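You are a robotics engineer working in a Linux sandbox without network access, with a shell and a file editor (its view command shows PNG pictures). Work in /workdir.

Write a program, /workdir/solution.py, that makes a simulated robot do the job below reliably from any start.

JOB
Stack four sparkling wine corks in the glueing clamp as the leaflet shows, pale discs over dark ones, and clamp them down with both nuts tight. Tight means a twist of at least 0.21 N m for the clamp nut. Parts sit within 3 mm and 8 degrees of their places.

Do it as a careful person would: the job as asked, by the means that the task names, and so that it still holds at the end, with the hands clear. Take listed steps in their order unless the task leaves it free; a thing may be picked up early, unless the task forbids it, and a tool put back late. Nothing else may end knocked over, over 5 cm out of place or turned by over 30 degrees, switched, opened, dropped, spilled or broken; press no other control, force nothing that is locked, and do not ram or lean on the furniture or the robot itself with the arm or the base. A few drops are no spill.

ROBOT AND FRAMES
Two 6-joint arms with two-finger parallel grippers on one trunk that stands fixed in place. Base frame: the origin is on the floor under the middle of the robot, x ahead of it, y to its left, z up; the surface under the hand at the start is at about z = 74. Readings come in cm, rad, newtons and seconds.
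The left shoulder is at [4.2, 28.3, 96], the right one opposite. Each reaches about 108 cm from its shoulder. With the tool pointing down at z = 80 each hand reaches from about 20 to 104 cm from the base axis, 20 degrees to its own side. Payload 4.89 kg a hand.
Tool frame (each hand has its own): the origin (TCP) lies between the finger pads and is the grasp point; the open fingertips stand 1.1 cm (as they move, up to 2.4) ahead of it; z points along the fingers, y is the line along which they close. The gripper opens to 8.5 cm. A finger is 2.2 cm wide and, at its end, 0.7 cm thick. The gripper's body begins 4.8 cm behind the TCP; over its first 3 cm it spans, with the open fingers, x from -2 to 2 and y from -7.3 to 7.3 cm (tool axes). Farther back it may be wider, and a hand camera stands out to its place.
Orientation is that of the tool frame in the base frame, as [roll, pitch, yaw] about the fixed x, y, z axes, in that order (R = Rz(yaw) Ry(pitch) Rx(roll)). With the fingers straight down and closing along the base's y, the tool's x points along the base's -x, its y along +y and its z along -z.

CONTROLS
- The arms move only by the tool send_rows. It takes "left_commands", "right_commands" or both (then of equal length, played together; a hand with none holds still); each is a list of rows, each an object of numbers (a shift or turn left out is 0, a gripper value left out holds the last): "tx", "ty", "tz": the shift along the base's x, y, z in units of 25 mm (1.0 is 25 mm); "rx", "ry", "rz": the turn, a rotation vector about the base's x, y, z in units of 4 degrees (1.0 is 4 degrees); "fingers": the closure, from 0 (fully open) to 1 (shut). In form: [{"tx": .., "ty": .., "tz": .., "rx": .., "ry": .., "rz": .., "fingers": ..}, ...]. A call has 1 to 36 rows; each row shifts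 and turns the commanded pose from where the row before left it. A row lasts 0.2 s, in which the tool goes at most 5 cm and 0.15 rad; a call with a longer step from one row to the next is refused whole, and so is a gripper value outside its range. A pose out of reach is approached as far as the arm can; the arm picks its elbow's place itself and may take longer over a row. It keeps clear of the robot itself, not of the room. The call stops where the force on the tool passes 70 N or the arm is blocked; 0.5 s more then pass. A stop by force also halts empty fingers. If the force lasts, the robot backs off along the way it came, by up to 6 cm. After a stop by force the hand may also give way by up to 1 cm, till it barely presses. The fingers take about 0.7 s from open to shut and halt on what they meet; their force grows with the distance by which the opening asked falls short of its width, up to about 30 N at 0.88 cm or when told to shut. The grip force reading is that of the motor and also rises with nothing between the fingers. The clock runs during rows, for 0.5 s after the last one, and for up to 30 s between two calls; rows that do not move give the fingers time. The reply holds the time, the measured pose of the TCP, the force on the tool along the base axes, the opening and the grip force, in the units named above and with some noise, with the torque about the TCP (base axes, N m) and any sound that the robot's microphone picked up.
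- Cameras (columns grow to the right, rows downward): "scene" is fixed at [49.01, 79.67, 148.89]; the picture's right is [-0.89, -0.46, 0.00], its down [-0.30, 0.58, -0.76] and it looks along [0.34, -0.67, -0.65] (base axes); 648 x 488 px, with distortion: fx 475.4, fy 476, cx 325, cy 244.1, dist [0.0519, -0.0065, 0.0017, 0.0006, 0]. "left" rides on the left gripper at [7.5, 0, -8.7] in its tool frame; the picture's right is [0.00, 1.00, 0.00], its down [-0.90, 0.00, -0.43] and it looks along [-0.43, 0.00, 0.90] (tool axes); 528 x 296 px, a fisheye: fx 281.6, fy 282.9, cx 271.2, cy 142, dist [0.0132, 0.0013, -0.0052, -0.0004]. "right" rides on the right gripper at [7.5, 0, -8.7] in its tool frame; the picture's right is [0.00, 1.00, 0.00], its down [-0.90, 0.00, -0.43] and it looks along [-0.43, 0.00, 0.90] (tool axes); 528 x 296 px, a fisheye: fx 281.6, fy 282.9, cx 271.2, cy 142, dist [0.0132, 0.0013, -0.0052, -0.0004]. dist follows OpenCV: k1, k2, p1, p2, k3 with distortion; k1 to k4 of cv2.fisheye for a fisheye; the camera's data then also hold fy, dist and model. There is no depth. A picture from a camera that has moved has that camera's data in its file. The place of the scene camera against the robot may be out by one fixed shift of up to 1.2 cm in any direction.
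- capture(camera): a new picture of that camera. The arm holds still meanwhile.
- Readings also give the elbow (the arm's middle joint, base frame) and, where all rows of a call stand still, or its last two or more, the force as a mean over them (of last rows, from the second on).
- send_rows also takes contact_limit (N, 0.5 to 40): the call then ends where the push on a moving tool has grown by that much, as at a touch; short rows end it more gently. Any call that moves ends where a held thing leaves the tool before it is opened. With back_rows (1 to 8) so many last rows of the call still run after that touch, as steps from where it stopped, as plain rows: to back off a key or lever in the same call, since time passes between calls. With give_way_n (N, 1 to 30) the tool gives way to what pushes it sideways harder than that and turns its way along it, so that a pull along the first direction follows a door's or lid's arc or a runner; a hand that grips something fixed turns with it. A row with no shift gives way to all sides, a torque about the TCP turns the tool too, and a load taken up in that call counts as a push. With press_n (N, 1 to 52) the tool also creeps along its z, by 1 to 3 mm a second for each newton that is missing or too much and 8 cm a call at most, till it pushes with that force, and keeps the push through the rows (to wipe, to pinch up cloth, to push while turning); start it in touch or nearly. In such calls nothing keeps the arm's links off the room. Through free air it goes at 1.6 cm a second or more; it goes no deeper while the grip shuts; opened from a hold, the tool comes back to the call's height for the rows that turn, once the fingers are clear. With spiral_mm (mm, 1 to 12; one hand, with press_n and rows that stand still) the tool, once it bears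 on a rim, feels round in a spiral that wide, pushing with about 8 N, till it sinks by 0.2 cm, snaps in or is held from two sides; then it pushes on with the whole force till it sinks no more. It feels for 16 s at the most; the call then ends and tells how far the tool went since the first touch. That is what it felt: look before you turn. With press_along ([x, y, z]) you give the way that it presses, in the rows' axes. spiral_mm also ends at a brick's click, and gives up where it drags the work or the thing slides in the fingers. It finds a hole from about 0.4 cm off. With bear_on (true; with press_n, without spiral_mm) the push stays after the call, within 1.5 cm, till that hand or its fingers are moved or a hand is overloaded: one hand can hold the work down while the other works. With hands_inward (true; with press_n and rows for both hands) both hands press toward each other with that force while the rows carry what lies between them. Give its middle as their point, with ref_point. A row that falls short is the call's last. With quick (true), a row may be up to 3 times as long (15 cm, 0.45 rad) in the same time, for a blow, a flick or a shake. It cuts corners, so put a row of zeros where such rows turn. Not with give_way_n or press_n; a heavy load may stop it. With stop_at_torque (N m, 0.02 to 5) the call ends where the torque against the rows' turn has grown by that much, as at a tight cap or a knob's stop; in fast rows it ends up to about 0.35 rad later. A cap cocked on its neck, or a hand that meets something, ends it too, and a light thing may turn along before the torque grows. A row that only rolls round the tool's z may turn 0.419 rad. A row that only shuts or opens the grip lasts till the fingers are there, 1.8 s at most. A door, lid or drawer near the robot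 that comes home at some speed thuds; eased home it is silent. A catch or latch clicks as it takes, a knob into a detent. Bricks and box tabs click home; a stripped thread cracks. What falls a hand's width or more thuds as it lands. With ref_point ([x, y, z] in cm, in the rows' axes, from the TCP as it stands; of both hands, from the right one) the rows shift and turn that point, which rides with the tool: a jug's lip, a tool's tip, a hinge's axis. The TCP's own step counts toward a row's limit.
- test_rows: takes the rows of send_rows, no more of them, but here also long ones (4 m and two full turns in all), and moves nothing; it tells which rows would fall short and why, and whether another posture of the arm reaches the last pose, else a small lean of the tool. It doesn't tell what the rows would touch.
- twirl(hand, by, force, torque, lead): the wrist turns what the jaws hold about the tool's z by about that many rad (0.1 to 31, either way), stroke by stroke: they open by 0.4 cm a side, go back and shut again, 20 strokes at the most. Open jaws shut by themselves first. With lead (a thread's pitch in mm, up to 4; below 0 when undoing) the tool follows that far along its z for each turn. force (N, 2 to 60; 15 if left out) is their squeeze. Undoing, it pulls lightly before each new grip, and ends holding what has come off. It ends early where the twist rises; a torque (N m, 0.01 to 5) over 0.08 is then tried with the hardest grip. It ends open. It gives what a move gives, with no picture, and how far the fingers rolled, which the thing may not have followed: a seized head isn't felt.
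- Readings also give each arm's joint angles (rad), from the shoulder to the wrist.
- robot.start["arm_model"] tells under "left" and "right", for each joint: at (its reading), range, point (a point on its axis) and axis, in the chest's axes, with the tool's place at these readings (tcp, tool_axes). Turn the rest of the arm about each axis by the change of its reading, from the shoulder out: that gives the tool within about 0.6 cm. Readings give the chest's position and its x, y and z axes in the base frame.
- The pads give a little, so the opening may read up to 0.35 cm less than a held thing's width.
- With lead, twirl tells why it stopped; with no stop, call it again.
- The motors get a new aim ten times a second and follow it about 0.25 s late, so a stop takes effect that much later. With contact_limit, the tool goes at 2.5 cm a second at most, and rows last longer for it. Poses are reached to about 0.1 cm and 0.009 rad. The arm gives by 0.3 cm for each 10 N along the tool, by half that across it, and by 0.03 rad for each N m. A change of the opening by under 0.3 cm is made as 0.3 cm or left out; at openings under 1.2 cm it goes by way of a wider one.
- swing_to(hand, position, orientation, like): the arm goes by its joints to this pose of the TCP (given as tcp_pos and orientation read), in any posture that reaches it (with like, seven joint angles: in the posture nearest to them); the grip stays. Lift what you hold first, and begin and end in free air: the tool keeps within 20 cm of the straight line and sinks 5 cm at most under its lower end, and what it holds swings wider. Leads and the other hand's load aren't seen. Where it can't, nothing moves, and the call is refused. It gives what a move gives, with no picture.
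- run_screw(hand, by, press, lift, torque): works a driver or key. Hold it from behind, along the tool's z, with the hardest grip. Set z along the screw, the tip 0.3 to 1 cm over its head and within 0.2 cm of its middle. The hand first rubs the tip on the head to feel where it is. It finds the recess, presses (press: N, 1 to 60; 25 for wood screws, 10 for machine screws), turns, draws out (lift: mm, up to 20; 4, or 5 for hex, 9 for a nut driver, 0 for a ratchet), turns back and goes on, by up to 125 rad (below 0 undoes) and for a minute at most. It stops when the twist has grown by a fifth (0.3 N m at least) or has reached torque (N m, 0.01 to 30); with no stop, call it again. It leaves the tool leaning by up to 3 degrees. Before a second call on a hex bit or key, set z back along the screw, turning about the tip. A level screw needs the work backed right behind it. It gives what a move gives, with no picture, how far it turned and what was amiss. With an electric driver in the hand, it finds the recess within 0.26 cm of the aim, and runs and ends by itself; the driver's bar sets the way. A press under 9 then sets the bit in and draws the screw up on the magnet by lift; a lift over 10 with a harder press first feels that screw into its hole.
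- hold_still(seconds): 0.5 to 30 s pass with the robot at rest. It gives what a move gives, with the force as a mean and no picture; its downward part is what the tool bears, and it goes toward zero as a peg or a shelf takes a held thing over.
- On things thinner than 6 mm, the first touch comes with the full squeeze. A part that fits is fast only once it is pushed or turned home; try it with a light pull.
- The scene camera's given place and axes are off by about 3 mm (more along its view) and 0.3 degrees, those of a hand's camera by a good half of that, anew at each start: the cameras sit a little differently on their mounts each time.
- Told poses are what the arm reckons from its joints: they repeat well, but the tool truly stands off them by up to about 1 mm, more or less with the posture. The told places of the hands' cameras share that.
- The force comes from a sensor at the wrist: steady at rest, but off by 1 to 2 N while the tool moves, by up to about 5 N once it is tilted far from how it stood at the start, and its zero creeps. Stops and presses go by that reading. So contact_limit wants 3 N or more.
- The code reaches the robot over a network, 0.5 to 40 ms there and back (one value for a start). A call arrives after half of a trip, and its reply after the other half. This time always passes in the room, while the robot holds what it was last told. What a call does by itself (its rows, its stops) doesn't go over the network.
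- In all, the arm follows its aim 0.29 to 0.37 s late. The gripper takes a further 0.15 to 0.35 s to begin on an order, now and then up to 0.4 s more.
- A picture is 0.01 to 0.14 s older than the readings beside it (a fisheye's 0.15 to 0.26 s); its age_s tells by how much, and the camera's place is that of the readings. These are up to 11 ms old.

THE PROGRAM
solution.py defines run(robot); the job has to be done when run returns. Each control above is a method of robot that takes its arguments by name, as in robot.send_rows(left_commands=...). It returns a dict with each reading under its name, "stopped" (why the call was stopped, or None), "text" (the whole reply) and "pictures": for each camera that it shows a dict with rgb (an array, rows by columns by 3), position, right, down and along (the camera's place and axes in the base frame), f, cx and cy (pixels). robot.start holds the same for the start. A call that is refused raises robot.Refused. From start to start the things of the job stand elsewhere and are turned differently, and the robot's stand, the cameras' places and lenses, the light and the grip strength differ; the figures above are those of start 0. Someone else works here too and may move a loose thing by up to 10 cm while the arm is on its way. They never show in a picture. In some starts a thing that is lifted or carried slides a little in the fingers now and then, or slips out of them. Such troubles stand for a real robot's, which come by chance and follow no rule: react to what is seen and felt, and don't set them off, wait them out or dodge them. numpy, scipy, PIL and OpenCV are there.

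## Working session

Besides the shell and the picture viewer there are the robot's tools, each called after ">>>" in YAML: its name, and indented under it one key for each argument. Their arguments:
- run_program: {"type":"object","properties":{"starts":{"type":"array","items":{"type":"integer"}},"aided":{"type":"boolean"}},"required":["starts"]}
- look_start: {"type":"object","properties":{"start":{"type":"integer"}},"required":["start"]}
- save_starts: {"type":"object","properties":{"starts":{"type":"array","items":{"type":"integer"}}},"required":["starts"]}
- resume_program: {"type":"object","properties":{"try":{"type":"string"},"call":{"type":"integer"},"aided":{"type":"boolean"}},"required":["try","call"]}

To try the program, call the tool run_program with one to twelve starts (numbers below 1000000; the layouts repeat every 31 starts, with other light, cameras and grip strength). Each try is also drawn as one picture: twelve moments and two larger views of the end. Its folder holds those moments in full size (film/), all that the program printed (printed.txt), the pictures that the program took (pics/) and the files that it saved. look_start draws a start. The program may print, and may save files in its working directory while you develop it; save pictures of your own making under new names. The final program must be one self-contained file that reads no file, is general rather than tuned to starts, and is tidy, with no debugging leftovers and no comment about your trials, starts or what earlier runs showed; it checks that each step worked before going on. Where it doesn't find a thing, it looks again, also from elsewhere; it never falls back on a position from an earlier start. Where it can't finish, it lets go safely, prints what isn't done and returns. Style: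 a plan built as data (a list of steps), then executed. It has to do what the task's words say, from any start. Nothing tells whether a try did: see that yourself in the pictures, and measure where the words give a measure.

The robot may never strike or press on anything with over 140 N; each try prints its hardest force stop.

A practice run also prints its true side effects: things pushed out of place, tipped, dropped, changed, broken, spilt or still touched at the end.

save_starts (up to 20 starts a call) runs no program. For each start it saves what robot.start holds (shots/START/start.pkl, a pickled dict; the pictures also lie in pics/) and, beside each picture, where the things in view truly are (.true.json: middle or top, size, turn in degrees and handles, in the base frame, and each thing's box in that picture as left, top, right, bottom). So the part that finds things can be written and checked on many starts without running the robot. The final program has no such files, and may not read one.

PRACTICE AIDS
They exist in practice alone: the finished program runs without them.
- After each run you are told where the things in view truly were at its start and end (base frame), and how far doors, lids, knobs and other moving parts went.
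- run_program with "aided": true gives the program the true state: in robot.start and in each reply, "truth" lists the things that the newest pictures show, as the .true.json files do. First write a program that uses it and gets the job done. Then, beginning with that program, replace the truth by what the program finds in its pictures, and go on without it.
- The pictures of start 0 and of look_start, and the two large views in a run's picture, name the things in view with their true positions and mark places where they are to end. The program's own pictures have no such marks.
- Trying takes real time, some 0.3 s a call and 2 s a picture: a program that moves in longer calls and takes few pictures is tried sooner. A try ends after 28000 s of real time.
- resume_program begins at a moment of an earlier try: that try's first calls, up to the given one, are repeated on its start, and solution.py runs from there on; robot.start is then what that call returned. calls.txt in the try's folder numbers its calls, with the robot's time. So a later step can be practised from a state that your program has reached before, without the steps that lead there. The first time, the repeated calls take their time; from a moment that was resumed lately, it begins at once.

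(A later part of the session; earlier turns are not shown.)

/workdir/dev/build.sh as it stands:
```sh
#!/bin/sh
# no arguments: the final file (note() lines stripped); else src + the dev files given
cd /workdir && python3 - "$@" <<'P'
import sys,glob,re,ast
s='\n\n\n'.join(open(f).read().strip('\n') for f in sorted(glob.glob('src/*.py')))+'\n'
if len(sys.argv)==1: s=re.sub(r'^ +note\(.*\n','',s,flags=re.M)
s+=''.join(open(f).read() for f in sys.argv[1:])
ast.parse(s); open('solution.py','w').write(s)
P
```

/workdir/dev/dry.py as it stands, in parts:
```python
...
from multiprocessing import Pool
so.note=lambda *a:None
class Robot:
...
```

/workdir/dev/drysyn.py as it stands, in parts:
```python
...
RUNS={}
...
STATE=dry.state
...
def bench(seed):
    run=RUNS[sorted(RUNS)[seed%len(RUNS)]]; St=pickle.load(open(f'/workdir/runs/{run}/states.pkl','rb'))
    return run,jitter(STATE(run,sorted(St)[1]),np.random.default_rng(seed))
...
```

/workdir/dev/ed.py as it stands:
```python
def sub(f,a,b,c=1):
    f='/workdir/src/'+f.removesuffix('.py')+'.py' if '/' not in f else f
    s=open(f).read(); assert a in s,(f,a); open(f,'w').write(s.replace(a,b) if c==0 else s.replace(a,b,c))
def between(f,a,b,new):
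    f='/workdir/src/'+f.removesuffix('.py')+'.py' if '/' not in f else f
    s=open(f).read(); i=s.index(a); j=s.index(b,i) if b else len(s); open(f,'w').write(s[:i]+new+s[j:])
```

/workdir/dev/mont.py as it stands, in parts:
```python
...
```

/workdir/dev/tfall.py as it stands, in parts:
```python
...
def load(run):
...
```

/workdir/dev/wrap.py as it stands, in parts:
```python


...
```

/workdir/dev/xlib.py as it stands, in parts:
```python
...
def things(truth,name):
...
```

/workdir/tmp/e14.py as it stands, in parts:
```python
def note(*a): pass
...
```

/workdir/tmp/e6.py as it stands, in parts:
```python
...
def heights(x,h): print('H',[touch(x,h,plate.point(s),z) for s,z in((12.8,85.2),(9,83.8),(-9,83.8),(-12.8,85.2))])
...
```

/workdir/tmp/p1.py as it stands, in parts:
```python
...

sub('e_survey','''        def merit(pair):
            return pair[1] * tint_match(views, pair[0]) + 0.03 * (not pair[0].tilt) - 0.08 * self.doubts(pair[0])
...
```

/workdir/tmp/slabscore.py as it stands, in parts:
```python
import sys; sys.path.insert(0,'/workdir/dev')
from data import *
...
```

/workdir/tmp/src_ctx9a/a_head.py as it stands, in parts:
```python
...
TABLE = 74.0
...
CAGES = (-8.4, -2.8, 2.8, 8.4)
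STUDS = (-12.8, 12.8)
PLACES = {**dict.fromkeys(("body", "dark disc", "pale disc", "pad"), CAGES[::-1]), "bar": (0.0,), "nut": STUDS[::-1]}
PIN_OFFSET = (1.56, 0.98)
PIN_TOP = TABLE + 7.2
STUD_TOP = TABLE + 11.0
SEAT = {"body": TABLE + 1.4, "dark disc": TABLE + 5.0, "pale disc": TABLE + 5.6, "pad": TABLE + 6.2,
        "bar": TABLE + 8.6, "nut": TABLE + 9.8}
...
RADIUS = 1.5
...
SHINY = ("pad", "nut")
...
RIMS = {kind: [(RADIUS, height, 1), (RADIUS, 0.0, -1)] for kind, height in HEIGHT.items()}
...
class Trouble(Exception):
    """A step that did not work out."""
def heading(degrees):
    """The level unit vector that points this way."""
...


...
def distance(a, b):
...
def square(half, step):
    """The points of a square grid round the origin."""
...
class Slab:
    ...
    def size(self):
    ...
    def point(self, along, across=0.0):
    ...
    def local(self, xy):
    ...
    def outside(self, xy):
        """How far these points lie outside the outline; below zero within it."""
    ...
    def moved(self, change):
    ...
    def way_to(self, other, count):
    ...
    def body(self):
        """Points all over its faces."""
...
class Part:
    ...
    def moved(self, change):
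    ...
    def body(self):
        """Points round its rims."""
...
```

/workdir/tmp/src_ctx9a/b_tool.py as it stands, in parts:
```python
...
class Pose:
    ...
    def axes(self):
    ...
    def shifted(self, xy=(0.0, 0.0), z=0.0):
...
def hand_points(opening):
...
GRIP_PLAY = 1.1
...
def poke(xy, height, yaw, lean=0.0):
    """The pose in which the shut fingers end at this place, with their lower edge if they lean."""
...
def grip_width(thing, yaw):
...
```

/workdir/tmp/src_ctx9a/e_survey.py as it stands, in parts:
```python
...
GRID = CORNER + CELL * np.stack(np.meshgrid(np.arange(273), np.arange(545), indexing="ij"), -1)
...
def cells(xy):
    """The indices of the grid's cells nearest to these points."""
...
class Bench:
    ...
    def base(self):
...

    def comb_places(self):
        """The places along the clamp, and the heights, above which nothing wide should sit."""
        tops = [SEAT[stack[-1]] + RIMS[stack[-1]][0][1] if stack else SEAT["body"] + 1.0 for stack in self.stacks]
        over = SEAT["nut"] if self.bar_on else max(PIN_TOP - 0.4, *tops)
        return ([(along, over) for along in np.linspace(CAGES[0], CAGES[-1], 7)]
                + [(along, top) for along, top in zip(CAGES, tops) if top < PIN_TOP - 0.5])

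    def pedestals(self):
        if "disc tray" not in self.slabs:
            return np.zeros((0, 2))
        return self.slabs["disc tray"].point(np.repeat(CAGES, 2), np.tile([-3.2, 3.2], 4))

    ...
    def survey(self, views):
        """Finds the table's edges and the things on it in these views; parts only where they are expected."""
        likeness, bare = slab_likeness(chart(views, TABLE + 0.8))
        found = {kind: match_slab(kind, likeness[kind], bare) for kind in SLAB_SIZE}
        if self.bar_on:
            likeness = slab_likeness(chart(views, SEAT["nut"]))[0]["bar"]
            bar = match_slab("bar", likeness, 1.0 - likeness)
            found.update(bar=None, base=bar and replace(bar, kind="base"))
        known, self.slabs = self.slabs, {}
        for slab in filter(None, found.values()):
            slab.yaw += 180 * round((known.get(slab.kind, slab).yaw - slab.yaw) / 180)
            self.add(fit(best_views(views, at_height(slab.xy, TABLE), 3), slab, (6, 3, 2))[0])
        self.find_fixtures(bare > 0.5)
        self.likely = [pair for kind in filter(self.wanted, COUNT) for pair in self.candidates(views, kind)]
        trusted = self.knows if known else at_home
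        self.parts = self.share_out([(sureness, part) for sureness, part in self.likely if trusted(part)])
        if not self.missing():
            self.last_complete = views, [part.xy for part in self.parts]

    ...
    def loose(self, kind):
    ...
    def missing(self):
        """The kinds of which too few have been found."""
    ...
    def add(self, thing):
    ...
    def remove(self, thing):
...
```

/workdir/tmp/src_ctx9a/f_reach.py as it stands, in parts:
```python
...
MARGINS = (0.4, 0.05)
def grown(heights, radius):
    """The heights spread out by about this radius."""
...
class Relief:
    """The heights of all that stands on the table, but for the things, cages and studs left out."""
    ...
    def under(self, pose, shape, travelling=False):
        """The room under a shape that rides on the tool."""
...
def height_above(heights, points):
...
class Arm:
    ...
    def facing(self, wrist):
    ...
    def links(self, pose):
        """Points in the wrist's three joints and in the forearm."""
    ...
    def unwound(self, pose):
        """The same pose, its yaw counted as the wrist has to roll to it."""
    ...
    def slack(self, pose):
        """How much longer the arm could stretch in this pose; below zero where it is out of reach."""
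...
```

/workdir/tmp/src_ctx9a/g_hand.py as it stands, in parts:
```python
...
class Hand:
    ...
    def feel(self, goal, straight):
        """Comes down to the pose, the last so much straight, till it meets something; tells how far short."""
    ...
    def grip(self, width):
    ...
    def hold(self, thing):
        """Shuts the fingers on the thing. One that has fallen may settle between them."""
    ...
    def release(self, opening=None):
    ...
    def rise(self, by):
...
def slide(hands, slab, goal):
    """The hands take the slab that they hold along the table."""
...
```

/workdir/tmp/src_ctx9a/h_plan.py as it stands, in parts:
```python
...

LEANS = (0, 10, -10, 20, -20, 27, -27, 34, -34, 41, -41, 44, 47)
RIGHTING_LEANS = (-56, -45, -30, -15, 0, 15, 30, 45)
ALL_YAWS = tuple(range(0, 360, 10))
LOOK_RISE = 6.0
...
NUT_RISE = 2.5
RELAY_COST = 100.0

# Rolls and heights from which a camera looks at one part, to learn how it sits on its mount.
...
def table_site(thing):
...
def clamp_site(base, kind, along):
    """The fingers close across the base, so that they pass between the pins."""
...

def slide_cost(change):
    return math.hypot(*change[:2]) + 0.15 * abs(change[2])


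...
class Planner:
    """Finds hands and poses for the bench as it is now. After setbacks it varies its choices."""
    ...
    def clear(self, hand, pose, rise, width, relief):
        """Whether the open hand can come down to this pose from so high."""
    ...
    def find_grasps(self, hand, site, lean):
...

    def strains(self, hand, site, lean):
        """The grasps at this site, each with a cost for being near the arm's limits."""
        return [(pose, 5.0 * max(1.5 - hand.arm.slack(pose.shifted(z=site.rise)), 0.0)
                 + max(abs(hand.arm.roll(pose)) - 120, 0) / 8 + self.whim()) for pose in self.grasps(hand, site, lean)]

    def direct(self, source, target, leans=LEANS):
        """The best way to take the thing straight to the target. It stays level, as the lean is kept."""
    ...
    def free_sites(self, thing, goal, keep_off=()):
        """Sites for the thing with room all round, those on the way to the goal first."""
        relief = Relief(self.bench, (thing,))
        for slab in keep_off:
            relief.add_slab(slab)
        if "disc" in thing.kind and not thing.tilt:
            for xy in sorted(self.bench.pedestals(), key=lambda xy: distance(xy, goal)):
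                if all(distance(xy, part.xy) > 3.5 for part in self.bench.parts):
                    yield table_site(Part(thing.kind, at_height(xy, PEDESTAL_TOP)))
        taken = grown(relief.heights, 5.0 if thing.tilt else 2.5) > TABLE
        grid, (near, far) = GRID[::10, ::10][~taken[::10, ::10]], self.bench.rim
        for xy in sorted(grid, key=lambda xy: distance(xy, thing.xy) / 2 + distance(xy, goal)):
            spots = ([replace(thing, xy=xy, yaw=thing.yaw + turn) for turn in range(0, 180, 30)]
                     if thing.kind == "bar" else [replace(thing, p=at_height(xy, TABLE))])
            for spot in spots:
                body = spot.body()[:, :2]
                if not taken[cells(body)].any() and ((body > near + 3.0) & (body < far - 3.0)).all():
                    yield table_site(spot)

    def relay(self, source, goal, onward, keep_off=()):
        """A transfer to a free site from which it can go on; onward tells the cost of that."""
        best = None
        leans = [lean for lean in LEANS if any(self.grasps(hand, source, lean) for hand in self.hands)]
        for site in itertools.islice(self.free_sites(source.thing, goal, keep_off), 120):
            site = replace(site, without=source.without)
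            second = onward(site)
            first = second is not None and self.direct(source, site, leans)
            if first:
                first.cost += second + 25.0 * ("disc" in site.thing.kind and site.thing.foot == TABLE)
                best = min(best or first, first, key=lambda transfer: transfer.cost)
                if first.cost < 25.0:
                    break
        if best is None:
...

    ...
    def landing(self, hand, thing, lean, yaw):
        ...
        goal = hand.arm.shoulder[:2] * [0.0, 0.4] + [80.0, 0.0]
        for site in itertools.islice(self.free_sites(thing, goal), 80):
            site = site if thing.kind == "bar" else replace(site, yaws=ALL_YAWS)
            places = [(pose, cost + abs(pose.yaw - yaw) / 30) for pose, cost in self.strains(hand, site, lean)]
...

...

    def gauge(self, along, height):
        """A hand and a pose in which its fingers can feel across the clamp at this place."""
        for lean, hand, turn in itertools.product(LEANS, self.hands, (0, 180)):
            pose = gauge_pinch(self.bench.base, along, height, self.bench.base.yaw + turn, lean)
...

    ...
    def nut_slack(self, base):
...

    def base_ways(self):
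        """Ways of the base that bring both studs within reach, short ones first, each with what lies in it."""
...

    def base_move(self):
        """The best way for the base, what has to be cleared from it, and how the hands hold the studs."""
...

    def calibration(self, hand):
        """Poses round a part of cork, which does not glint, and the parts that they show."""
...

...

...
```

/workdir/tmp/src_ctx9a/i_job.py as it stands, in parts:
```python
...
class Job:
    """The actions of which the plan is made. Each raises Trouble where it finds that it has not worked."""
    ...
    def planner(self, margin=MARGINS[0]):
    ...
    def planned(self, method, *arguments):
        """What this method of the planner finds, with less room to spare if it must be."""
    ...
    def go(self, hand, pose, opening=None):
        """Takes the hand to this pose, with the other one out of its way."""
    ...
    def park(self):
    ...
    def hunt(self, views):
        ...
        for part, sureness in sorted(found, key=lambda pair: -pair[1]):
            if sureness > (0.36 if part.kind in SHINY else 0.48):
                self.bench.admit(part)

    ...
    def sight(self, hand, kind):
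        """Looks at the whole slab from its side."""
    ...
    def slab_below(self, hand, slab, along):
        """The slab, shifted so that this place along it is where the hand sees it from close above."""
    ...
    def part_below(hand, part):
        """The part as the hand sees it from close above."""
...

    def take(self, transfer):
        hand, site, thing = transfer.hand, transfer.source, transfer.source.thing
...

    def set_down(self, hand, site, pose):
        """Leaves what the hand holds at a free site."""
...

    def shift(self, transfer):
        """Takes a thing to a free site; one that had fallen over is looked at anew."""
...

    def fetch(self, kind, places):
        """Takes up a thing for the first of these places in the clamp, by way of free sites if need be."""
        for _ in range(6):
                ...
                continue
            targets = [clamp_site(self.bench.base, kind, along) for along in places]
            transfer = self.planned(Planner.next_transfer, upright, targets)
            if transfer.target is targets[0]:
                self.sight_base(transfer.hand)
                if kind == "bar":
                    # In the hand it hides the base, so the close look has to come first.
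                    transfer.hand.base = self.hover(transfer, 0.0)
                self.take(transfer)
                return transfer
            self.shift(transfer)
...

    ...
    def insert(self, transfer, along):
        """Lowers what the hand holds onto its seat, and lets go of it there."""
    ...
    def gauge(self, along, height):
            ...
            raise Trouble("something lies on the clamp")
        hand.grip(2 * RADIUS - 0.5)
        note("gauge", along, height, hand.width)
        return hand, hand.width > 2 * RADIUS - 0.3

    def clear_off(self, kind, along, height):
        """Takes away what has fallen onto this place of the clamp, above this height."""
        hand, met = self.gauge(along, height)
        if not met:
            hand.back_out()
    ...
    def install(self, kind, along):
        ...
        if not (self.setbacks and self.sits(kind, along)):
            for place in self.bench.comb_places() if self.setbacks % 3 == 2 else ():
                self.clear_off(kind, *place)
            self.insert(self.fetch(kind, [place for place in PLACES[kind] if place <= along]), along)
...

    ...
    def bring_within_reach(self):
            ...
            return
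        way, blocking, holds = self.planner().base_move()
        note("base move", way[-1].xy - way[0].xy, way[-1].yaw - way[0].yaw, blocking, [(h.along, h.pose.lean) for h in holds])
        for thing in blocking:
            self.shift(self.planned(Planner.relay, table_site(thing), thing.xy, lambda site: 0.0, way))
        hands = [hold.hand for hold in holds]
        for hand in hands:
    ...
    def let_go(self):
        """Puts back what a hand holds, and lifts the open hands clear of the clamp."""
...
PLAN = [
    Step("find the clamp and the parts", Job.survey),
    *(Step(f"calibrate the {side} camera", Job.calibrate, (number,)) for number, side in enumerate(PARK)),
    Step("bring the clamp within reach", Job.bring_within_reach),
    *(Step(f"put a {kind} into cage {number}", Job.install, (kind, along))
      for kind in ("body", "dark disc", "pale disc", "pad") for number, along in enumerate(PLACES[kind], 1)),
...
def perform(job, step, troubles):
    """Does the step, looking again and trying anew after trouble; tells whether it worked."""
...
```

```bash
cd /workdir && cat > tmp/ed9a.py <<'E'
import sys; sys.path.insert(0,'/workdir/dev')
from ed import *
# 1. free sites
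sub('h_plan','''        taken = grown(relief.heights, 5.0 if thing.tilt else 2.5) > TABLE
        grid, (near, far) = GRID[::10, ::10][~taken[::10, ::10]], self.bench.rim
        for xy in sorted(grid, key=lambda xy: distance(xy, thing.xy) / 2 + distance(xy, goal)):
''','''        taken, cramped = (grown(relief.heights, room) > TABLE for room in (2.5, 6.5 if thing.tilt else 2.5))
        grid, (near, far) = GRID[::10, ::10][~taken[::10, ::10]], self.bench.rim
        for xy in sorted(grid, key=lambda xy: distance(xy, thing.xy) / 2 + distance(xy, goal) + 25 * cramped[cells(xy)]):
''')
sub('h_plan','''        for site in itertools.islice(self.free_sites(thing, goal), 80):
''','''        near = (site for site in self.free_sites(thing, goal) if distance(site.thing.xy, hand.arm.shoulder) < 90.0)
        for site in itertools.islice(near, 80):
''')
# 2. comb
between('e_survey','    def comb_places','    def pedestals','''    def comb_places(self):
        """Places along the clamp, each with a height from which up all should be narrower than the width given."""
        between = [(one + other) / 2 for one, other in zip(CAGES, CAGES[1:])]
        if self.bar_on:
            return [(along, SEAT["nut"], 0.3) for along in (*CAGES, *between)]
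        tops = [SEAT[stack[-1]] + RIMS[stack[-1]][0][1] if stack else SEAT["body"] + 1.0 for stack in self.stacks]
        return ([(along, PIN_TOP, 1.7 if "pad" in stack else 0.3) for along, stack in zip(CAGES, self.stacks)]
                + [(along, *level) for level in ((PIN_TOP, 0.3), (PIN_TOP - 2.7, CAGE_WIDTH)) for along in between]
                + [(along, top, CAGE_WIDTH) for along, top in zip(CAGES, tops) if top < PIN_TOP - 0.5])

''')
sub('a_head','''PIN_TOP = TABLE + 7.2
''','''CAGE_WIDTH = 2.5
PIN_TOP = TABLE + 7.2
''')
sub('i_job','''    def gauge(self, along, height):
        """Shuts a hand part way across the clamp, just above this height; tells which, and whether it met a part."""
''','''    def gauge(self, along, height, width=CAGE_WIDTH):
        """Shuts a hand to this width across the clamp, just above this height; tells which, and if it met a part."""
''')
sub('i_job','''        hand.grip(2 * RADIUS - 0.5)
        note("gauge", along, height, hand.width)
        return hand, hand.width > 2 * RADIUS - 0.3

    def clear_off(self, kind, along, height):
        """Takes away what has fallen onto this place of the clamp, above this height."""
        hand, met = self.gauge(along, height)
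''','''        hand.grip(width)
        note("gauge", along, height, width, hand.width)
        return hand, hand.width > width + 0.2

    def clear_off(self, kind, *place):
        """Takes away what has fallen onto the clamp, where the gauge meets it at this place."""
        (along, height), (hand, met) = place[:2], self.gauge(*place)
''')
sub('i_job','''            for place in self.bench.comb_places() if self.setbacks % 3 == 2 else ():
''','''            for place in self.bench.comb_places() if self.bench.missing() and self.setbacks % 2 else ():
''')
# 3. hunt
sub('i_job','''            if sureness > (0.36 if part.kind in SHINY else 0.48):
''','''            if sureness > (0.37 if part.kind in SHINY else 0.49) - 0.015 * self.setbacks:
''')
# base kept when it is hidden
sub('e_survey','''        known, self.slabs = self.slabs, {}
''','''        known, self.slabs = self.slabs, {}
        found["base"] = found["base"] or known.get("base")
''')
# 5.
sub('h_plan','41, -41, 44, 47)','41, -41, 44, 47, 52, 56)')
E
python3 tmp/ed9a.py; grep -n "pad" runs/030_start66/log.txt | grep -i "note\|trouble" | head -40; cat runs/030_start66/printed.txt
```

```text
235:NOTE part pad 0.76 1.0 0.81 [ 0.25 -0.16]
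240:NOTE DROP pad way 0 14 [94.4   8.53 83.59] [81.09 15.27 86.1 ]
241:TROUBLE DROP pad
267:NOTE inspect pad [98.08  5.92] -> pad [98.14  5.9  74.  ] 0 0.0 0.66
296:NOTE part pad 0.71 1.0 0.84 [-0.05 -0.15]
323:NOTE part pad 0.73 1.0 0.86 [ 0.06 -0.02]
349:NOTE part pad 0.65 1.0 0.73 [ 0.05 -0.04]
354:NOTE DROP pad way 9 18 [ 92.66 -29.79  83.46] [81.9   3.86 85.98]
355:TROUBLE DROP pad
379:NOTE inspect pad [ 72.66 -34.24] -> pad [ 72.07 -33.57  74.  ] 0 0.0 0.0
386:NOTE inspect pad [ 75.72 -13.36] -> pad [ 76.07 -13.94  75.  ] 118 183.69 0.21
387:NOTE survey ['pad']
404:NOTE survey ['pad']
433:NOTE part pad 0.77 1.0 0.67 [-0.03 -0.06]
488:NOTE inspect pad [ 75.71 -13.31] -> pad [ 75.72 -12.57  75.  ] 118 183.86 0.22
489:NOTE survey ['pad']
506:NOTE survey ['pad']
569:NOTE inspect pad [ 75.77 -13.22] -> pad [ 75.28 -12.92  75.  ] 118 282.79 0.25
570:NOTE survey ['pad']
587:NOTE survey ['pad']
650:NOTE inspect pad [ 75.7  -13.15] -> pad [ 74.22 -14.78  74.  ] 0 0.0 0.0
651:NOTE survey ['pad']
668:NOTE survey ['pad']
729:NOTE inspect pad [ 72.64 -34.16] -> pad [ 71.14 -33.    74.  ] 0 0.0 0.0
736:NOTE inspect pad [ 75.7  -13.35] -> pad [ 76.05 -13.94  75.  ] 118 183.05 0.2
737:NOTE survey ['pad']
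754:NOTE survey ['pad']
783:NOTE survey ['pad']
800:NOTE survey ['pad']
863:NOTE inspect pad [ 75.75 -13.32] -> pad [ 74.79 -13.03  75.  ] 118 282.62 0.22
864:NOTE survey ['pad']
881:NOTE survey ['pad']
put a pad into cage 1: DROP pad
put a pad into cage 3: DROP pad
put a pad into cage 3: a part has fallen onto the clamp
put a pad into cage 3: a part has fallen onto the clamp
put a pad into cage 3: a part has fallen onto the clamp
put a pad into cage 3: a part has fallen onto the clamp
put a pad into cage 3: the part slipped out of the fingers
put a pad into cage 3: a part has fallen onto the clamp
put a pad into cage 3: the part slipped out of the fingers
Not done: put a pad into cage 3; put a pad into cage 4; keep the clamp within reach; lay the bar on the pads; set a nut on stud 1; set a nut on stud 2; run nut 1 down; run nut 2 down; tighten both nuts; take the hands clear
calls 722 clock 1630.7 shots 215
```

```bash
cd /workdir && cat > tmp/ed9b.py <<'E'
import sys; sys.path.insert(0,'/workdir/dev')
from ed import *
between('h_plan','    def base_ways','    def calibration','''    def end_hold(self, way, cleared):
        """A hand, with a site and a pose near one end of the bar, that can slide it along this way."""
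        bar = self.bench.slabs["bar"]
        for lean, aside, hand in itertools.product(LEANS, (7.0, -7.0, 12.0, -12.0), self.hands):
            site = replace(table_site(bar), without=(bar, *cleared), aside=aside)
            for pose in self.find_grasps(hand, site, lean):
                if all(self.find_grasps(hand, replace(site, thing=slab, yaws=(pose.yaw + slab.yaw - bar.yaw,)), lean)
                       for slab in way):
                    return hand, site, pose
        return None

    def slide_ways(self, slab, arrived):
        """Ways along the table that end where the slab has arrived, short ones first, each with what lies in it."""
        movable = [thing for thing in (*self.bench.parts, *self.bench.loose("bar"))
                   if thing.foot == TABLE and thing is not slab]
        barred = (grown(Relief(self.bench, (slab, *movable)).heights, 1.0) > TABLE) & (slab.outside(GRID) > 0.4)
        changes = [(*shift, turn) for shift in square(18.0, 1.0).reshape(-1, 2) for turn in range(-24, 25, 4)]
        for change in sorted(changes, key=slide_cost):
            way = slab.way_to(slab.moved(np.array(change)), 8)
            if not arrived(way[-1]) or way[-1].body()[:, 0].min() < self.bench.rim[0, 0] + 2.0:
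                continue
            if not any(barred[cells(step.body())].any() for step in way):
                gaps = {thing: [step.outside(thing.body()[:, :2]).min() for step in way] for thing in movable}
                blocking = [thing for thing in movable if min(gaps[thing][1:]) < min(1.5, gaps[thing][0] - 0.05)]
                clearing = sum(12.0 if thing.kind == "bar" else 5.0 for thing in blocking)
                yield slide_cost(change) + clearing, way, blocking

    def slide_plan(self, slab, arrived, holding):
        """The best way for the slab, what has to be cleared from it, and how it is held."""
        options = itertools.islice(self.slide_ways(slab, arrived), 300)
        for _, way, blocking in sorted(options, key=lambda option: option[0]):
            holds = holding(way, blocking)
            if holds:
                return way, blocking, holds
        raise Trouble(f"there is no room to bring the {slab.kind} within reach")

    def base_slide(self):
        return self.slide_plan(self.bench.base, lambda base: self.nut_slack(base) >= 1.5, self.stud_holds)

    def bar_slide(self):
        def arrived(slab):
            return self.direct(replace(table_site(slab), without=(bar,)), target, (0, 20, -20, 34, -34))

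        bar, target = self.bench.slabs["bar"], clamp_site(self.bench.base, "bar", 0.0)
        return self.slide_plan(bar, arrived, self.end_hold)

''')
between('i_job','    def take(self','    def set_down','''    def seize(self, hand, site, pose):
        """Grips the thing of this site where it is seen from close above."""
        thing = site.thing
        bar = thing.kind == "bar" and self.sight(hand, "bar")
        self.go(hand, pose.shifted(z=site.rise), grip_width(thing, pose.yaw) + GRIP_PLAY)
        self.bench.remove(thing)
        self.bench.doubted.append(thing)
        seen = self.slab_below(hand, bar, site.aside) if bar else thing if thing.tilt else self.part_below(hand, thing)
        site = replace(site, thing=seen)
        pose = site.pose(pose.yaw, pose.lean)
        if hand.feel(pose, seen.top - seen.foot + 1.0) > 0.35:
            raise Trouble(f"the fingers met something on their way down to the {thing.kind}")
        hand.hold(seen)
        self.bench.doubted.pop()
        hand.origin = site, pose

    def take(self, transfer):
        self.seize(transfer.hand, transfer.source, transfer.pick)
        transfer.hand.rise(transfer.source.rise)

''')
sub('i_job','''    def fetch(self, kind, places):
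''','''    def clear_way(self, way, blocking):
        for thing in blocking:
            self.shift(self.planned(Planner.relay, table_site(thing), thing.xy, lambda site: 0.0, way))

    def tow_bar(self):
        """Slides the bar by one end to where its middle can be gripped."""
        way, blocking, (hand, site, pose) = self.planned(Planner.bar_slide)
        note("bar tow", way[-1].xy - way[0].xy, way[-1].yaw - way[0].yaw, blocking, hand.side, site.aside, pose.lean)
        self.clear_way(way, blocking)
        self.seize(hand, site, pose)
        slide([hand], way[0], way[-1])
        self.bench.add(way[-1])
        hand.release()
        hand.rise(site.rise)

    def fetch(self, kind, places):
''')
sub('i_job','''            transfer = self.planned(Planner.next_transfer, upright, targets)
''','''            try:
                transfer = self.planned(Planner.next_transfer, upright, targets)
            except Trouble:
                if kind != "bar":
                    raise
                self.tow_bar()
                continue
''')
sub('i_job','self.planner().base_move()','self.planner().base_slide()')
sub('i_job','''        for thing in blocking:
            self.shift(self.planned(Planner.relay, table_site(thing), thing.xy, lambda site: 0.0, way))
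        hands = [''','''        self.clear_way(way, blocking)
        hands = [''')
sub('h_plan','44, 47, 52, 56)','44, 47, -47, -52, -56)')
E
python3 tmp/ed9b.py; sh dev/build.sh; grep -B1 TROUBLE tmp/syn1.txt; ls tmp/syn*
```

```text
seed 26 029_start57 L26 rows 1865 routes 83 21s
  TROUBLE lay the bar on the pads: the bar is out of reach
--
seed 44 027_start44 L13 rows 1812 routes 75 27s
  TROUBLE set a nut on stud 2: the nut is out of reach
seed 45 027_start45 L14 rows 1547 routes 64 13s
  TROUBLE lay the bar on the pads: the bar is out of reach
--
seed 57 029_start57 L26 rows 1901 routes 83 21s
  TROUBLE lay the bar on the pads: the bar is out of reach
--
seed 88 029_start57 L26 rows 1618 routes 66 12s
  TROUBLE lay the bar on the pads: the bar is out of reach
--
seed 119 029_start57 L26 rows 1582 routes 66 12s
  TROUBLE lay the bar on the pads: the bar is out of reach
tmp/syn1.txt
```

```bash
cd /workdir && sed -i 's/^so.note=lambda \*a:None/so.note=lambda *a:print("   ",*a) if a[0]=="bar tow" else None/' dev/dry.py && sh dev/build.sh /dev/null && time python3 dev/drysyn.py 26,44,45,57,88,119 x
```

```text
seed 26 029_start57 L26 rows 1865 routes 83 73s
  TROUBLE lay the bar on the pads: there is no room to bring the bar within reach
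seed 44 027_start44 L13 rows 1812 routes 75 25s
  TROUBLE set a nut on stud 2: the nut is out of reach
seed 45 027_start45 L14 rows 1547 routes 64 45s
  TROUBLE lay the bar on the pads: there is no room to bring the bar within reach
seed 57 029_start57 L26 rows 2354 routes 105 70s
seed 88 029_start57 L26 rows 1999 routes 85 37s
seed 119 029_start57 L26 rows 1582 routes 66 48s
  TROUBLE lay the bar on the pads: there is no room to bring the bar within reach
    bar tow [-5. -9.] -12.0 [] left 7.0 41
real	2m39.116s
user	4m38.433s
sys	0m0.732s
```

```bash
cd /workdir && cat > dev/plot.py <<'E'
"""top view of a bench"""
import sys; sys.path.insert(0,'/workdir/dev')
from data import *
def top(b,extra=(),scale=1):
    h=Relief(b).heights; im=cv2.applyColorMap(np.uint8(np.clip((h-TABLE)*25+(h>TABLE)*40,0,255)),cv2.COLORMAP_JET)
    for sh in((6,42),(6,-42)):
        d=np.linalg.norm(GRID-sh,axis=-1); im[np.abs(d-92.5)<.15]=255
    for t in extra:
        i,j=cells(t.body()); im[i,j]=(0,255,255)
    im=cv2.resize(im[::-1,::-1],None,fx=scale,fy=scale,interpolation=cv2.INTER_NEAREST); return im
E
cat > tmp/t1.py <<'E'
import sys; sys.path.insert(0,'/workdir/dev')
from drysyn import *
from plot import top
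ims=[]
for seed in (26,45,119,44):
    run,b=bench(seed); bar=b.slabs['bar']; print(seed,bar.xy,bar.yaw,[p.xy for p in b.loose('nut')]); ims.append(top(b))
cv2.imwrite('tmp/a.png',np.vstack([np.hstack(ims[:2]),np.hstack(ims[2:])]))
E
python3 tmp/t1.py
```

```text
26 [101.48   6.65] 86.79217494451942 [array([102.03,  33.71]), array([100.05,  28.33])]
45 [98.34  8.86] 89.82234913547684 [array([67.77, 23.94]), array([98.14, 54.69])]
119 [99.07  4.56] 89.9043108102786 [array([102.51,  32.58]), array([97.74, 28.25])]
44 [68.86 17.55] 83.21636874634686 [array([91.96, 20.72]), array([113.53,  34.66])]
```

View /workdir/tmp/a.png

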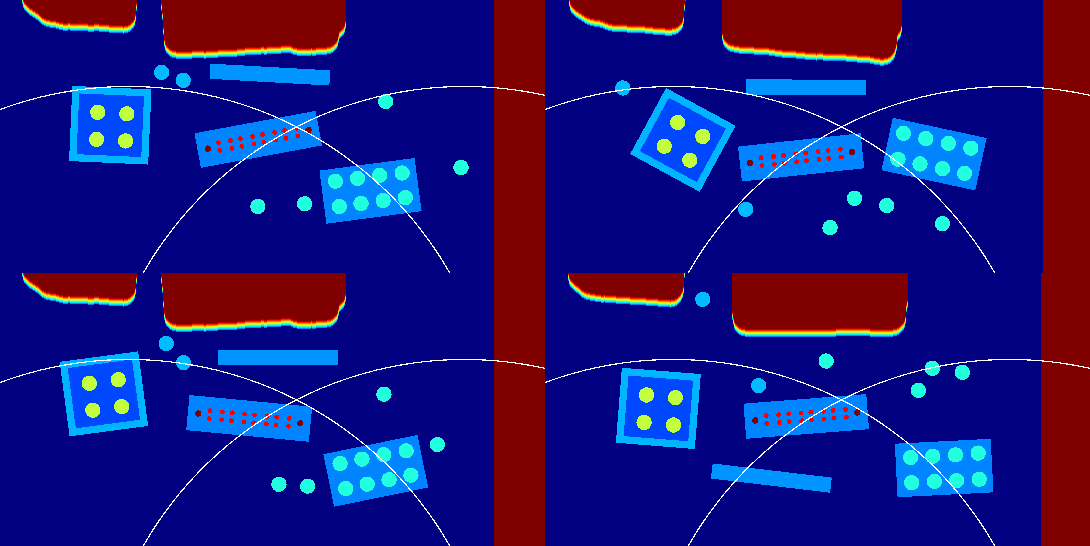

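```bash
cd /workdir && cat > tmp/t2.py <<'E'
import sys; sys.path.insert(0,'/workdir/dev')
from drysyn import *
for seed in (26,45,119,44):
    run,b=bench(seed); j=Job(Robot(int(run.split('start')[1])%31)); j.bench=b
    b.parts=b.loose('nut'); b.stacks=[['body','dark disc','pale disc','pad'] for _ in CAGES]
    P=j.planner(MARGINS[1]); bar=b.slabs['bar']; print('seed',seed); res=[]
    thing=bar if seed!=44 else b.parts[1]
    for lean,aside,hand in itertools.product(LEANS,(0,7,-7,12,-12) if seed!=44 else (0,),j.hands):
        site=replace(table_site(thing),aside=aside); rel=P.relief(thing)
        for yaw in site.yaws:
            pose=hand.arm.unwound(site.pose(yaw,lean))
            v=[min(f(pose.shifted(z=z)) for z in(0,6)) for f in(hand.arm.slack,lambda p:height_above(rel.widest,hand.arm.links(p)),lambda p:rel.under(p,hand_points(4.1)))]
            res.append((v,hand.side,aside,lean,round(pose.yaw)))
    for r in sorted(res,key=lambda r:-r[0][0])[:9]: print('  ',np.array(r[0]),r[1:])
E
python3 tmp/t2.py
```

```text
seed 26
   [-3.63  8.84  0.26] ('right', -12, -56, -93)
   [-3.76 10.31  0.27] ('right', -12, -52, -93)
   [-4.   12.02  0.28] ('right', -12, 47, 87)
   [-4.   12.02  0.28] ('right', -12, -47, -93)
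   [-4.19 12.98  0.28] ('right', -12, 44, 87)
   [-4.47 13.89  0.29] ('right', -12, 41, 87)
   [-4.47 13.89  0.29] ('right', -12, -41, -93)
   [-5.02  8.09 -1.25] ('right', -7, -56, -93)
   [-5.15  9.66 -0.74] ('right', -7, -52, -93)
seed 45
   [-1.11  9.9   0.27] ('left', 12, -52, 90)
   [-1.12 11.6   0.28] ('left', 12, 47, -90)
   [-1.12 11.6   0.28] ('left', 12, -47, 90)
   [-1.16 12.55  0.28] ('left', 12, 44, -90)
   [-1.19  9.9   0.27] ('left', 7, -52, 90)
   [-1.22 13.44  0.29] ('left', 12, 41, -90)
   [-1.22 13.44  0.29] ('left', 12, -41, 90)
   [-1.23  8.45  0.26] ('left', 7, -56, 90)
   [-1.23  8.45  0.26] ('left', 12, -56, 90)
seed 119
   [-1.83  9.8   0.27] ('left', 12, -52, 90)
   [-1.88  8.35  0.26] ('left', 12, -56, 90)
   [-1.91 11.5   0.28] ('left', 12, -47, 90)
   [-1.91 11.5   0.28] ('left', 12, 47, -90)
   [-2.   12.45  0.28] ('left', 12, 44, -90)
   [-2.12 13.34  0.29] ('left', 12, 41, -90)
   [-2.12 13.34  0.29] ('left', 12, -41, 90)
   [-2.18  8.35  0.26] ('left', 7, -56, 90)
   [-2.2   9.8   0.27] ('left', 7, -52, 90)
seed 44
   [-0.83  4.42  0.28] ('left', 0, 47, -10)
   [-0.85  2.43  0.27] ('left', 0, -52, 160)
   [-0.91  4.29  0.28] ('left', 0, 47, 0)
   [-1.24  5.74  0.28] ('left', 0, 44, -10)
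   [-1.28  4.72  0.28] ('left', 0, 47, -20)
   [-1.28  4.72  0.28] ('left', 0, -47, 160)
   [-1.3   5.61  0.28] ('left', 0, 44, 0)
   [-1.5   4.32 -8.95] ('left', 0, 47, 10)
   [-1.67  6.05  0.28] ('left', 0, 44, -20)
```

```bash
cd /workdir && cat > tmp/t3.py <<'E'
import sys; sys.path.insert(0,'/workdir/dev')
from drysyn import *
from plot import top
ims=[]
for n in sorted(RUNS):
    run=RUNS[n]; St=pickle.load(open(f'/workdir/runs/{run}/states.pkl','rb')); b=STATE(run,sorted(St)[1]); bar=b.slabs['bar']
    print(n,'bar',bar.xy,round(bar.yaw),'base',b.base.xy,round(b.base.yaw),'far',max(min(distance(p.xy,s) for s in((6,42),(6,-42))) for p in b.parts).__round__(1))
    im=top(b); cv2.putText(im,str(n),(5,265),0,1,(255,255,255),2); ims.append(cv2.resize(im,None,fx=.55,fy=.55,interpolation=cv2.INTER_AREA))
ims+=[ims[0]*0]*(35-len(ims))
cv2.imwrite('tmp/a.png',np.vstack([np.hstack(ims[i:i+5]) for i in range(0,35,5)]))
E
python3 tmp/t3.py
```

```text
0 bar [67.15  8.48] 82 base [77.94 15.29] 89 far 91.8
1 bar [65.3   3.28] 91 base [77.55  7.17] 85 far 100.8
2 bar [74.51  6.48] 78 base [95.56 12.49] 101 far 93.8
3 bar [64.96 16.72] 91 base [79.63  9.57] 99 far 94.3
4 bar [68.27 11.91] 80 base [82.16  6.67] 94 far 101.3
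5 bar [66.91 13.92] 83 base [81.64 12.05] 78 far 97.5
6 bar [68.96  5.77] 91 base [82.97  7.6 ] 85 far 97.8
7 bar [75.29 12.65] 92 base [91.06 15.8 ] 83 far 100.4
8 bar [74.9  16.34] 90 base [82.49 11.05] 91 far 96.8
9 bar [64.27 32.67] 89 base [79.74  7.09] 3 far 87.1
10 bar [64.81 13.26] 83 base [84.13  8.44] 132 far 94.9
11 bar [72.2  10.06] 95 base [81.76  9.9 ] 91 far 101.9
12 bar [68.75  7.17] 78 base [82.37  8.52] 98 far 95.7
13 bar [68.87 15.79] 70 base [83.19  9.98] 90 far 106.2
14 bar [96.67  8.05] 100 base [80.89 14.14] 100 far 93.2
15 bar [68.65  9.56] 97 base [82.87 11.45] 89 far 102.0
16 bar [66.8   8.15] 108 base [97.21  9.72] 100 far 89.5
17 bar [65.23 11.86] 96 base [87.87  3.39] 88 far 100.1
18 bar [66.31 14.54] 82 base [85.73  9.86] 56 far 97.1
19 bar [68.89  6.46] 93 base [92.47 10.45] 121 far 105.8
20 bar [71.1  15.48] 83 base [83.23  8.03] 90 far 99.2
21 bar [75.69 12.22] 53 base [92.44 15.  ] 88 far 102.3
22 bar [67.91 15.65] 96 base [78.   12.27] 88 far 92.3
23 bar [66.35 14.07] 97 base [88.66 14.02] 142 far 102.0
24 bar [71.3  15.06] 97 base [94.03  8.37] 105 far 92.5
25 bar [77.78 10.46] 84 base [91.08  5.44] 97 far 97.8
26 bar [98.26  3.92] 102 base [84.76 12.06] 91 far 96.4
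27 bar [70.21  8.79] 86 base [90.98  5.45] 95 far 88.6
28 bar [77.27 -4.85] 175 base [84.36 19.3 ] 1 far 93.6
29 bar [64.01 11.03] 99 base [85.98 20.51] 170 far 94.8
30 bar [ 87.31 -10.07] 77 base [85.14 21.8 ] -1 far 90.4
```

View /workdir/tmp/a.png

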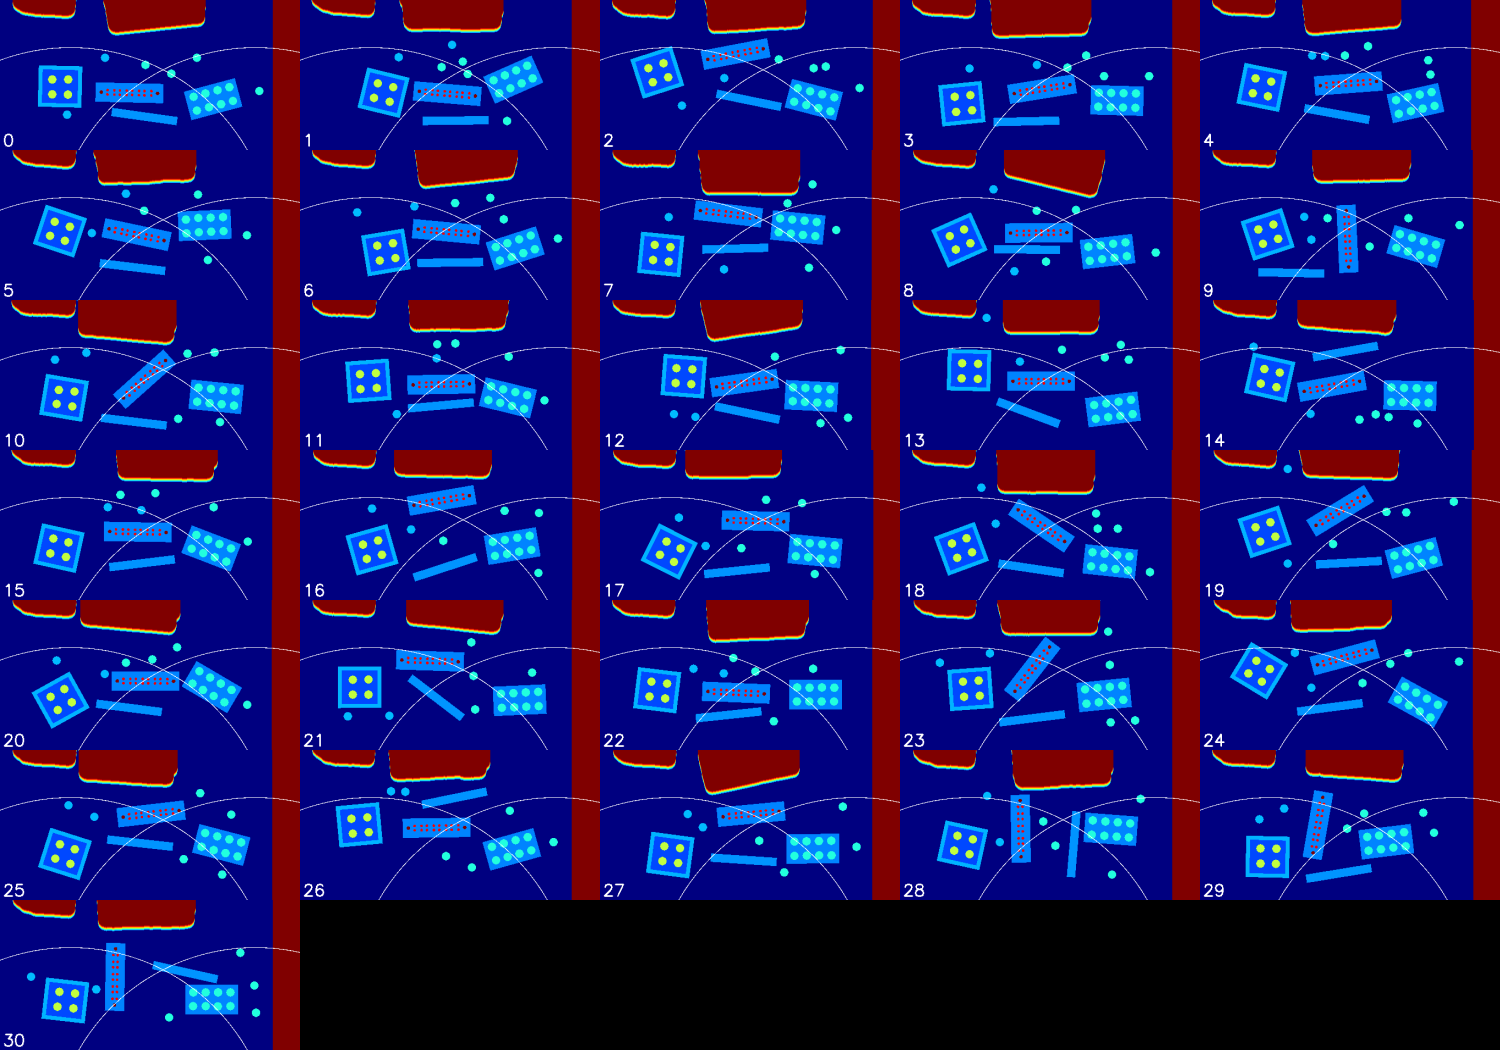

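```bash
cd /workdir && cp tmp/src_ctx9a/*.py src/ && python3 tmp/ed9a.py && cat > tmp/ed9c.py <<'E'
import sys; sys.path.insert(0,'/workdir/dev')
from ed import *
sub('h_plan','44, 47, 52, 56)','44, 47)')
sub('h_plan','''def slide_cost(change):
''','''def nudged(bar, along, travel):
    """The bar after this place along it has been pushed so far across; friction holds back its other end."""
    lever = (bar.size[0] / 4) ** 2
    shift = travel / (1.0 + along ** 2 / lever)
    return bar.moved([*shift * heading(bar.yaw + 90), math.degrees(shift * along / lever)])


def beside(bar, along, side, yaw, lean):
    """The pose in which the shut fingers stand on this side of the bar, just clear of it."""
    pose = poke(bar.point(along), TABLE + 0.3, yaw, lean)
    points = pose.p + hand_points(0.0) @ pose.axes.T
    overlap = (-side * bar.local(points[points[:, 2] < bar.top + 0.2, :2])[1]).max() + bar.size[1] / 2
    return pose.shifted(side * (overlap + NUDGE_GAP) * heading(bar.yaw + 90))


def slide_cost(change):
''')
sub('h_plan','''RELAY_COST = 100.0
''','''NUDGE_GAP = 0.6
RELAY_COST = 100.0
''')
sub('h_plan','''    def gauge(self, along, height):
''','''    def nudge(self, bar):
        """A hand, and the poses between which its shut fingers push the bar across to where it can be gripped."""
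        relief = self.relief(bar)
        for along, travel, side in itertools.product((0.0, 12.5, -12.5), (6.0, 5.0, 4.0, 3.0, 2.0), (1, -1)):
            site = replace(table_site(nudged(bar, along, -side * travel)), without=(bar,))
            swept = bar.point(*np.meshgrid(np.arange(-14.5, 15.0), -side * np.arange(1.5, 1.5 + travel, 0.5)))
            swept = swept[site.thing.local(swept)[1] * side > -1.5]
            if (relief.heights[cells(swept)] > TABLE).any() or not self.leans(site):
                continue
            for lean, hand, yaw in itertools.product(LEANS, self.hands, ALL_YAWS):
                start = hand.arm.unwound(beside(bar, along, side, yaw, lean))
                way = [start.shifted(-side * by * heading(bar.yaw + 90)) for by in np.linspace(0, travel + NUDGE_GAP, 5)]
                if all(self.clear(hand, pose, LOOK_RISE, 0.0, relief) for pose in way):
                    return hand, start, way[-1]
        raise Trouble("the bar is out of reach")

    def gauge(self, along, height):
''')
sub('h_plan','''    def strains(self, hand, site, lean):
''','''    def leans(self, site):
        """The leans at which a hand can grip at this site."""
        return [lean for lean in LEANS if any(self.grasps(hand, site, lean) for hand in self.hands)]

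    def strains(self, hand, site, lean):
''')
sub('h_plan','''        best = None
        leans = [lean for lean in LEANS if any(self.grasps(hand, source, lean) for hand in self.hands)]
''','''        best, leans = None, self.leans(source)
''')
sub('i_job','''    def fetch(self, kind, places):
''','''    def nudge(self, bar):
        """Pushes the bar to where it can be gripped, and looks where it has gone."""
        hand, start, end = self.planned(Planner.nudge, bar)
        note("nudge", hand.side, bar.local(start.p[:2]), end.p - start.p, start.yaw, start.lean)
        off = self.sight(hand, "bar").point(bar.local(start.p[:2])[0]) - bar.point(bar.local(start.p[:2])[0])
        self.go(hand, start.shifted(off, LOOK_RISE), 0.0)
        if hand.feel(start.shifted(off), LOOK_RISE - 0.5) < 0.3:
            hand.feel(end.shifted(off), 0.0)
        hand.rise(LOOK_RISE)
        self.survey()

    def fetch(self, kind, places):
''')
sub('i_job','''            targets = [clamp_site(''','''            if kind == "bar" and not self.planner(MARGINS[1]).leans(table_site(things[0])):
                self.nudge(things[0])
                continue
            targets = [clamp_site(''')
E
python3 tmp/ed9c.py; sh dev/build.sh /dev/null; cat > tmp/t4.py <<'E'
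import sys; sys.path.insert(0,'/workdir/dev')
from drysyn import *
for seed in (26,45,57,88,119):
    run,b=bench(seed); j=Job(Robot(int(run.split('start')[1])%31)); j.bench=b
    b.parts=b.loose('nut'); b.stacks=[['body','dark disc','pale disc','pad'] for _ in CAGES]
    bar=b.slabs['bar']; t0=time.time()
    try:
        h,s,e=j.planned(Planner.nudge,bar); print(seed,bar.xy,round(bar.yaw),h.side,np.array(bar.local(s.p[:2])),e.p-s.p,round(s.yaw),s.lean,h.arm.slack(s),f'{time.time()-t0:.1f}s')
    except Trouble as e: print(seed,e,f'{time.time()-t0:.1f}s')
E
python3 tmp/t4.py
```

```text
26 the bar is out of reach 0.7s
45 [98.34  8.86] 90 left [ 0.05 -2.96] [-6.6   0.02  0.  ] -30 27 0.46341725358658437 0.1s
57 [99.36  4.06] 103 left [12.3  -3.34] [-5.46 -1.24  0.  ] -50 20 0.7124198352597517 0.5s
88 [98.89  3.13] 103 left [12.3  -3.34] [-4.48 -1.05  0.  ] 130 -20 1.0601132202409502 0.7s
119 [99.07  4.56] 90 left [12.57 -3.17] [-6.6   0.01  0.  ] -50 27 0.34152663570674235 0.7s
```

```bash
cd /workdir && cat > tmp/ed9d.py <<'E'
import sys; sys.path.insert(0,'/workdir/dev')
from ed import *
between('h_plan','    def nudge(self','    def gauge','''    def nudge(self, bar):
        """A hand, and the poses between which its shut fingers push the bar across to where it can be gripped."""
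        barred = (self.relief(bar, self.bench.base).heights > TABLE) & (bar.outside(GRID) > 0.4)
        for along, travel, side in itertools.product((0.0, 12.5, -12.5), (6.0, 5.0, 4.0, 3.0, 2.0), (1, -1)):
            goal, push = nudged(bar, along, -side * travel), -side * (travel + NUDGE_GAP) * heading(bar.yaw + 90)
            free = not any(barred[cells(step.body())].any() for step in bar.way_to(goal, 3))
            leans = LEANS if free and self.leans(replace(table_site(goal), without=(bar,))) else ()
            for lean, hand, yaw in itertools.product(leans, self.hands, ALL_YAWS):
                start = hand.arm.unwound(beside(bar, along, side, yaw, lean))
                way = [start.shifted(share * push) for share in np.linspace(0.0, 1.0, 5)]
                if all(self.clear(hand, pose, LOOK_RISE, 0.0, self.relief(bar)) for pose in way):
                    return hand, along, start, push
        raise Trouble("the bar is out of reach")

''')
between('i_job','    def nudge(self','    def fetch','''    def nudge(self, bar):
        """Pushes the bar to where it can be gripped, and looks where it has gone."""
        hand, along, start, push = self.planned(Planner.nudge, bar)
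        note("nudge", hand.side, along, push, start.yaw, start.lean)
        start = start.shifted(self.sight(hand, "bar").point(along) - bar.point(along))
        self.go(hand, start.shifted(z=LOOK_RISE), 0.0)
        if hand.feel(start, LOOK_RISE - 0.5) < 0.3:
            hand.feel(start.shifted(push), 0.0)
        hand.rise(LOOK_RISE)
        self.survey()

''')
sub('h_plan','''        """A hand, and the poses between which its shut fingers push the bar across to where it can be gripped."""
''','''        """A hand, a place along the bar, a pose beside it and a push that bring the bar to where it can be gripped."""
''')
E
python3 tmp/ed9d.py; sed -i 's/h,s,e=j.planned/h,a,s,e=j.planned/; s/e.p-s.p/a,e/' tmp/t4.py; sh dev/build.sh /dev/null; python3 tmp/t4.py
cat > tmp/e14.py <<'E'

def _run(robot):
    job=Job(robot); b=job.bench; troubles=(Trouble,robot.Refused)
    for step in PLAN[:3]: perform(job,step,troubles)
    job.setbacks=0
    bar=b.slabs['bar']; base=b.base
    def tell(w): bar=b.slabs['bar']; print(w,bar.xy,round(bar.yaw,1),'in base',np.array(b.base.local(bar.xy)),'base',b.base.xy,round(b.base.yaw,1))
    tell('start')
    if bar.xy[0]<90:
        # lay it parallel to the base, and push it to within 0.6 of it
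        side=np.sign(base.local(bar.xy)[1])
        for off in (5,-5,4,-4,3,-3):
            goal=replace(bar,xy=base.point(off,side*8.0),yaw=base.yaw)
            t=job.planner().direct(table_site(bar),replace(table_site(goal),without=(bar,)))
            if t and not (Relief(b,(bar,)).heights[cells(goal.body())]>TABLE).any(): break
        job.shift(t); hand=t.hand; bar=job.sight(hand,'bar'); s=np.sign(bar.local(base.xy)[1])
        start=beside(bar,0.0,-s,hand.arm.facing(bar.xy),0); job.go(hand,start.shifted(z=6),0.0); hand.feel(start,5.5); hand.feel(start.shifted(s*2.5*heading(bar.yaw+90)),0.0); hand.rise(6); job.survey(); tell('placed')
    else:
        real=Planner.leans; first=bar
        Planner.leans=lambda s,site: [] if distance(site.thing.xy,first.xy)<1.0 else real(s,site)
    nudge=Job.nudge
    def nudge_(s,bar): nudge(s,bar); tell('nudged')
    Job.nudge=nudge_
    try:
        t=job.fetch('bar',[0.0]); print('taken',t.hand.side,t.pick.lean); job.let_go()
    except Trouble as e: print('TROUBLE',e); job.let_go()
    job.park()
E
sh dev/build.sh dev/spy.py dev/wrap.py tmp/e14.py
```

```text
26 the bar is out of reach 0.6s
45 [98.34  8.86] 90 left [ 0.05 -2.96] 0.0 [-6.6   0.02] -30 27 0.46341725358658437 0.1s
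57 [99.36  4.06] 103 left [12.3  -3.34] 12.5 [-4.49 -1.02] -50 20 0.7124198352597517 0.8s
88 [98.89  3.13] 103 left [12.3  -3.34] 12.5 [-5.45 -1.28] 130 -20 1.0601132202409502 0.8s
119 [99.07  4.56] 90 left [12.57 -3.17] 12.5 [-6.6   0.01] -50 27 0.34152663570674235 0.8s
```

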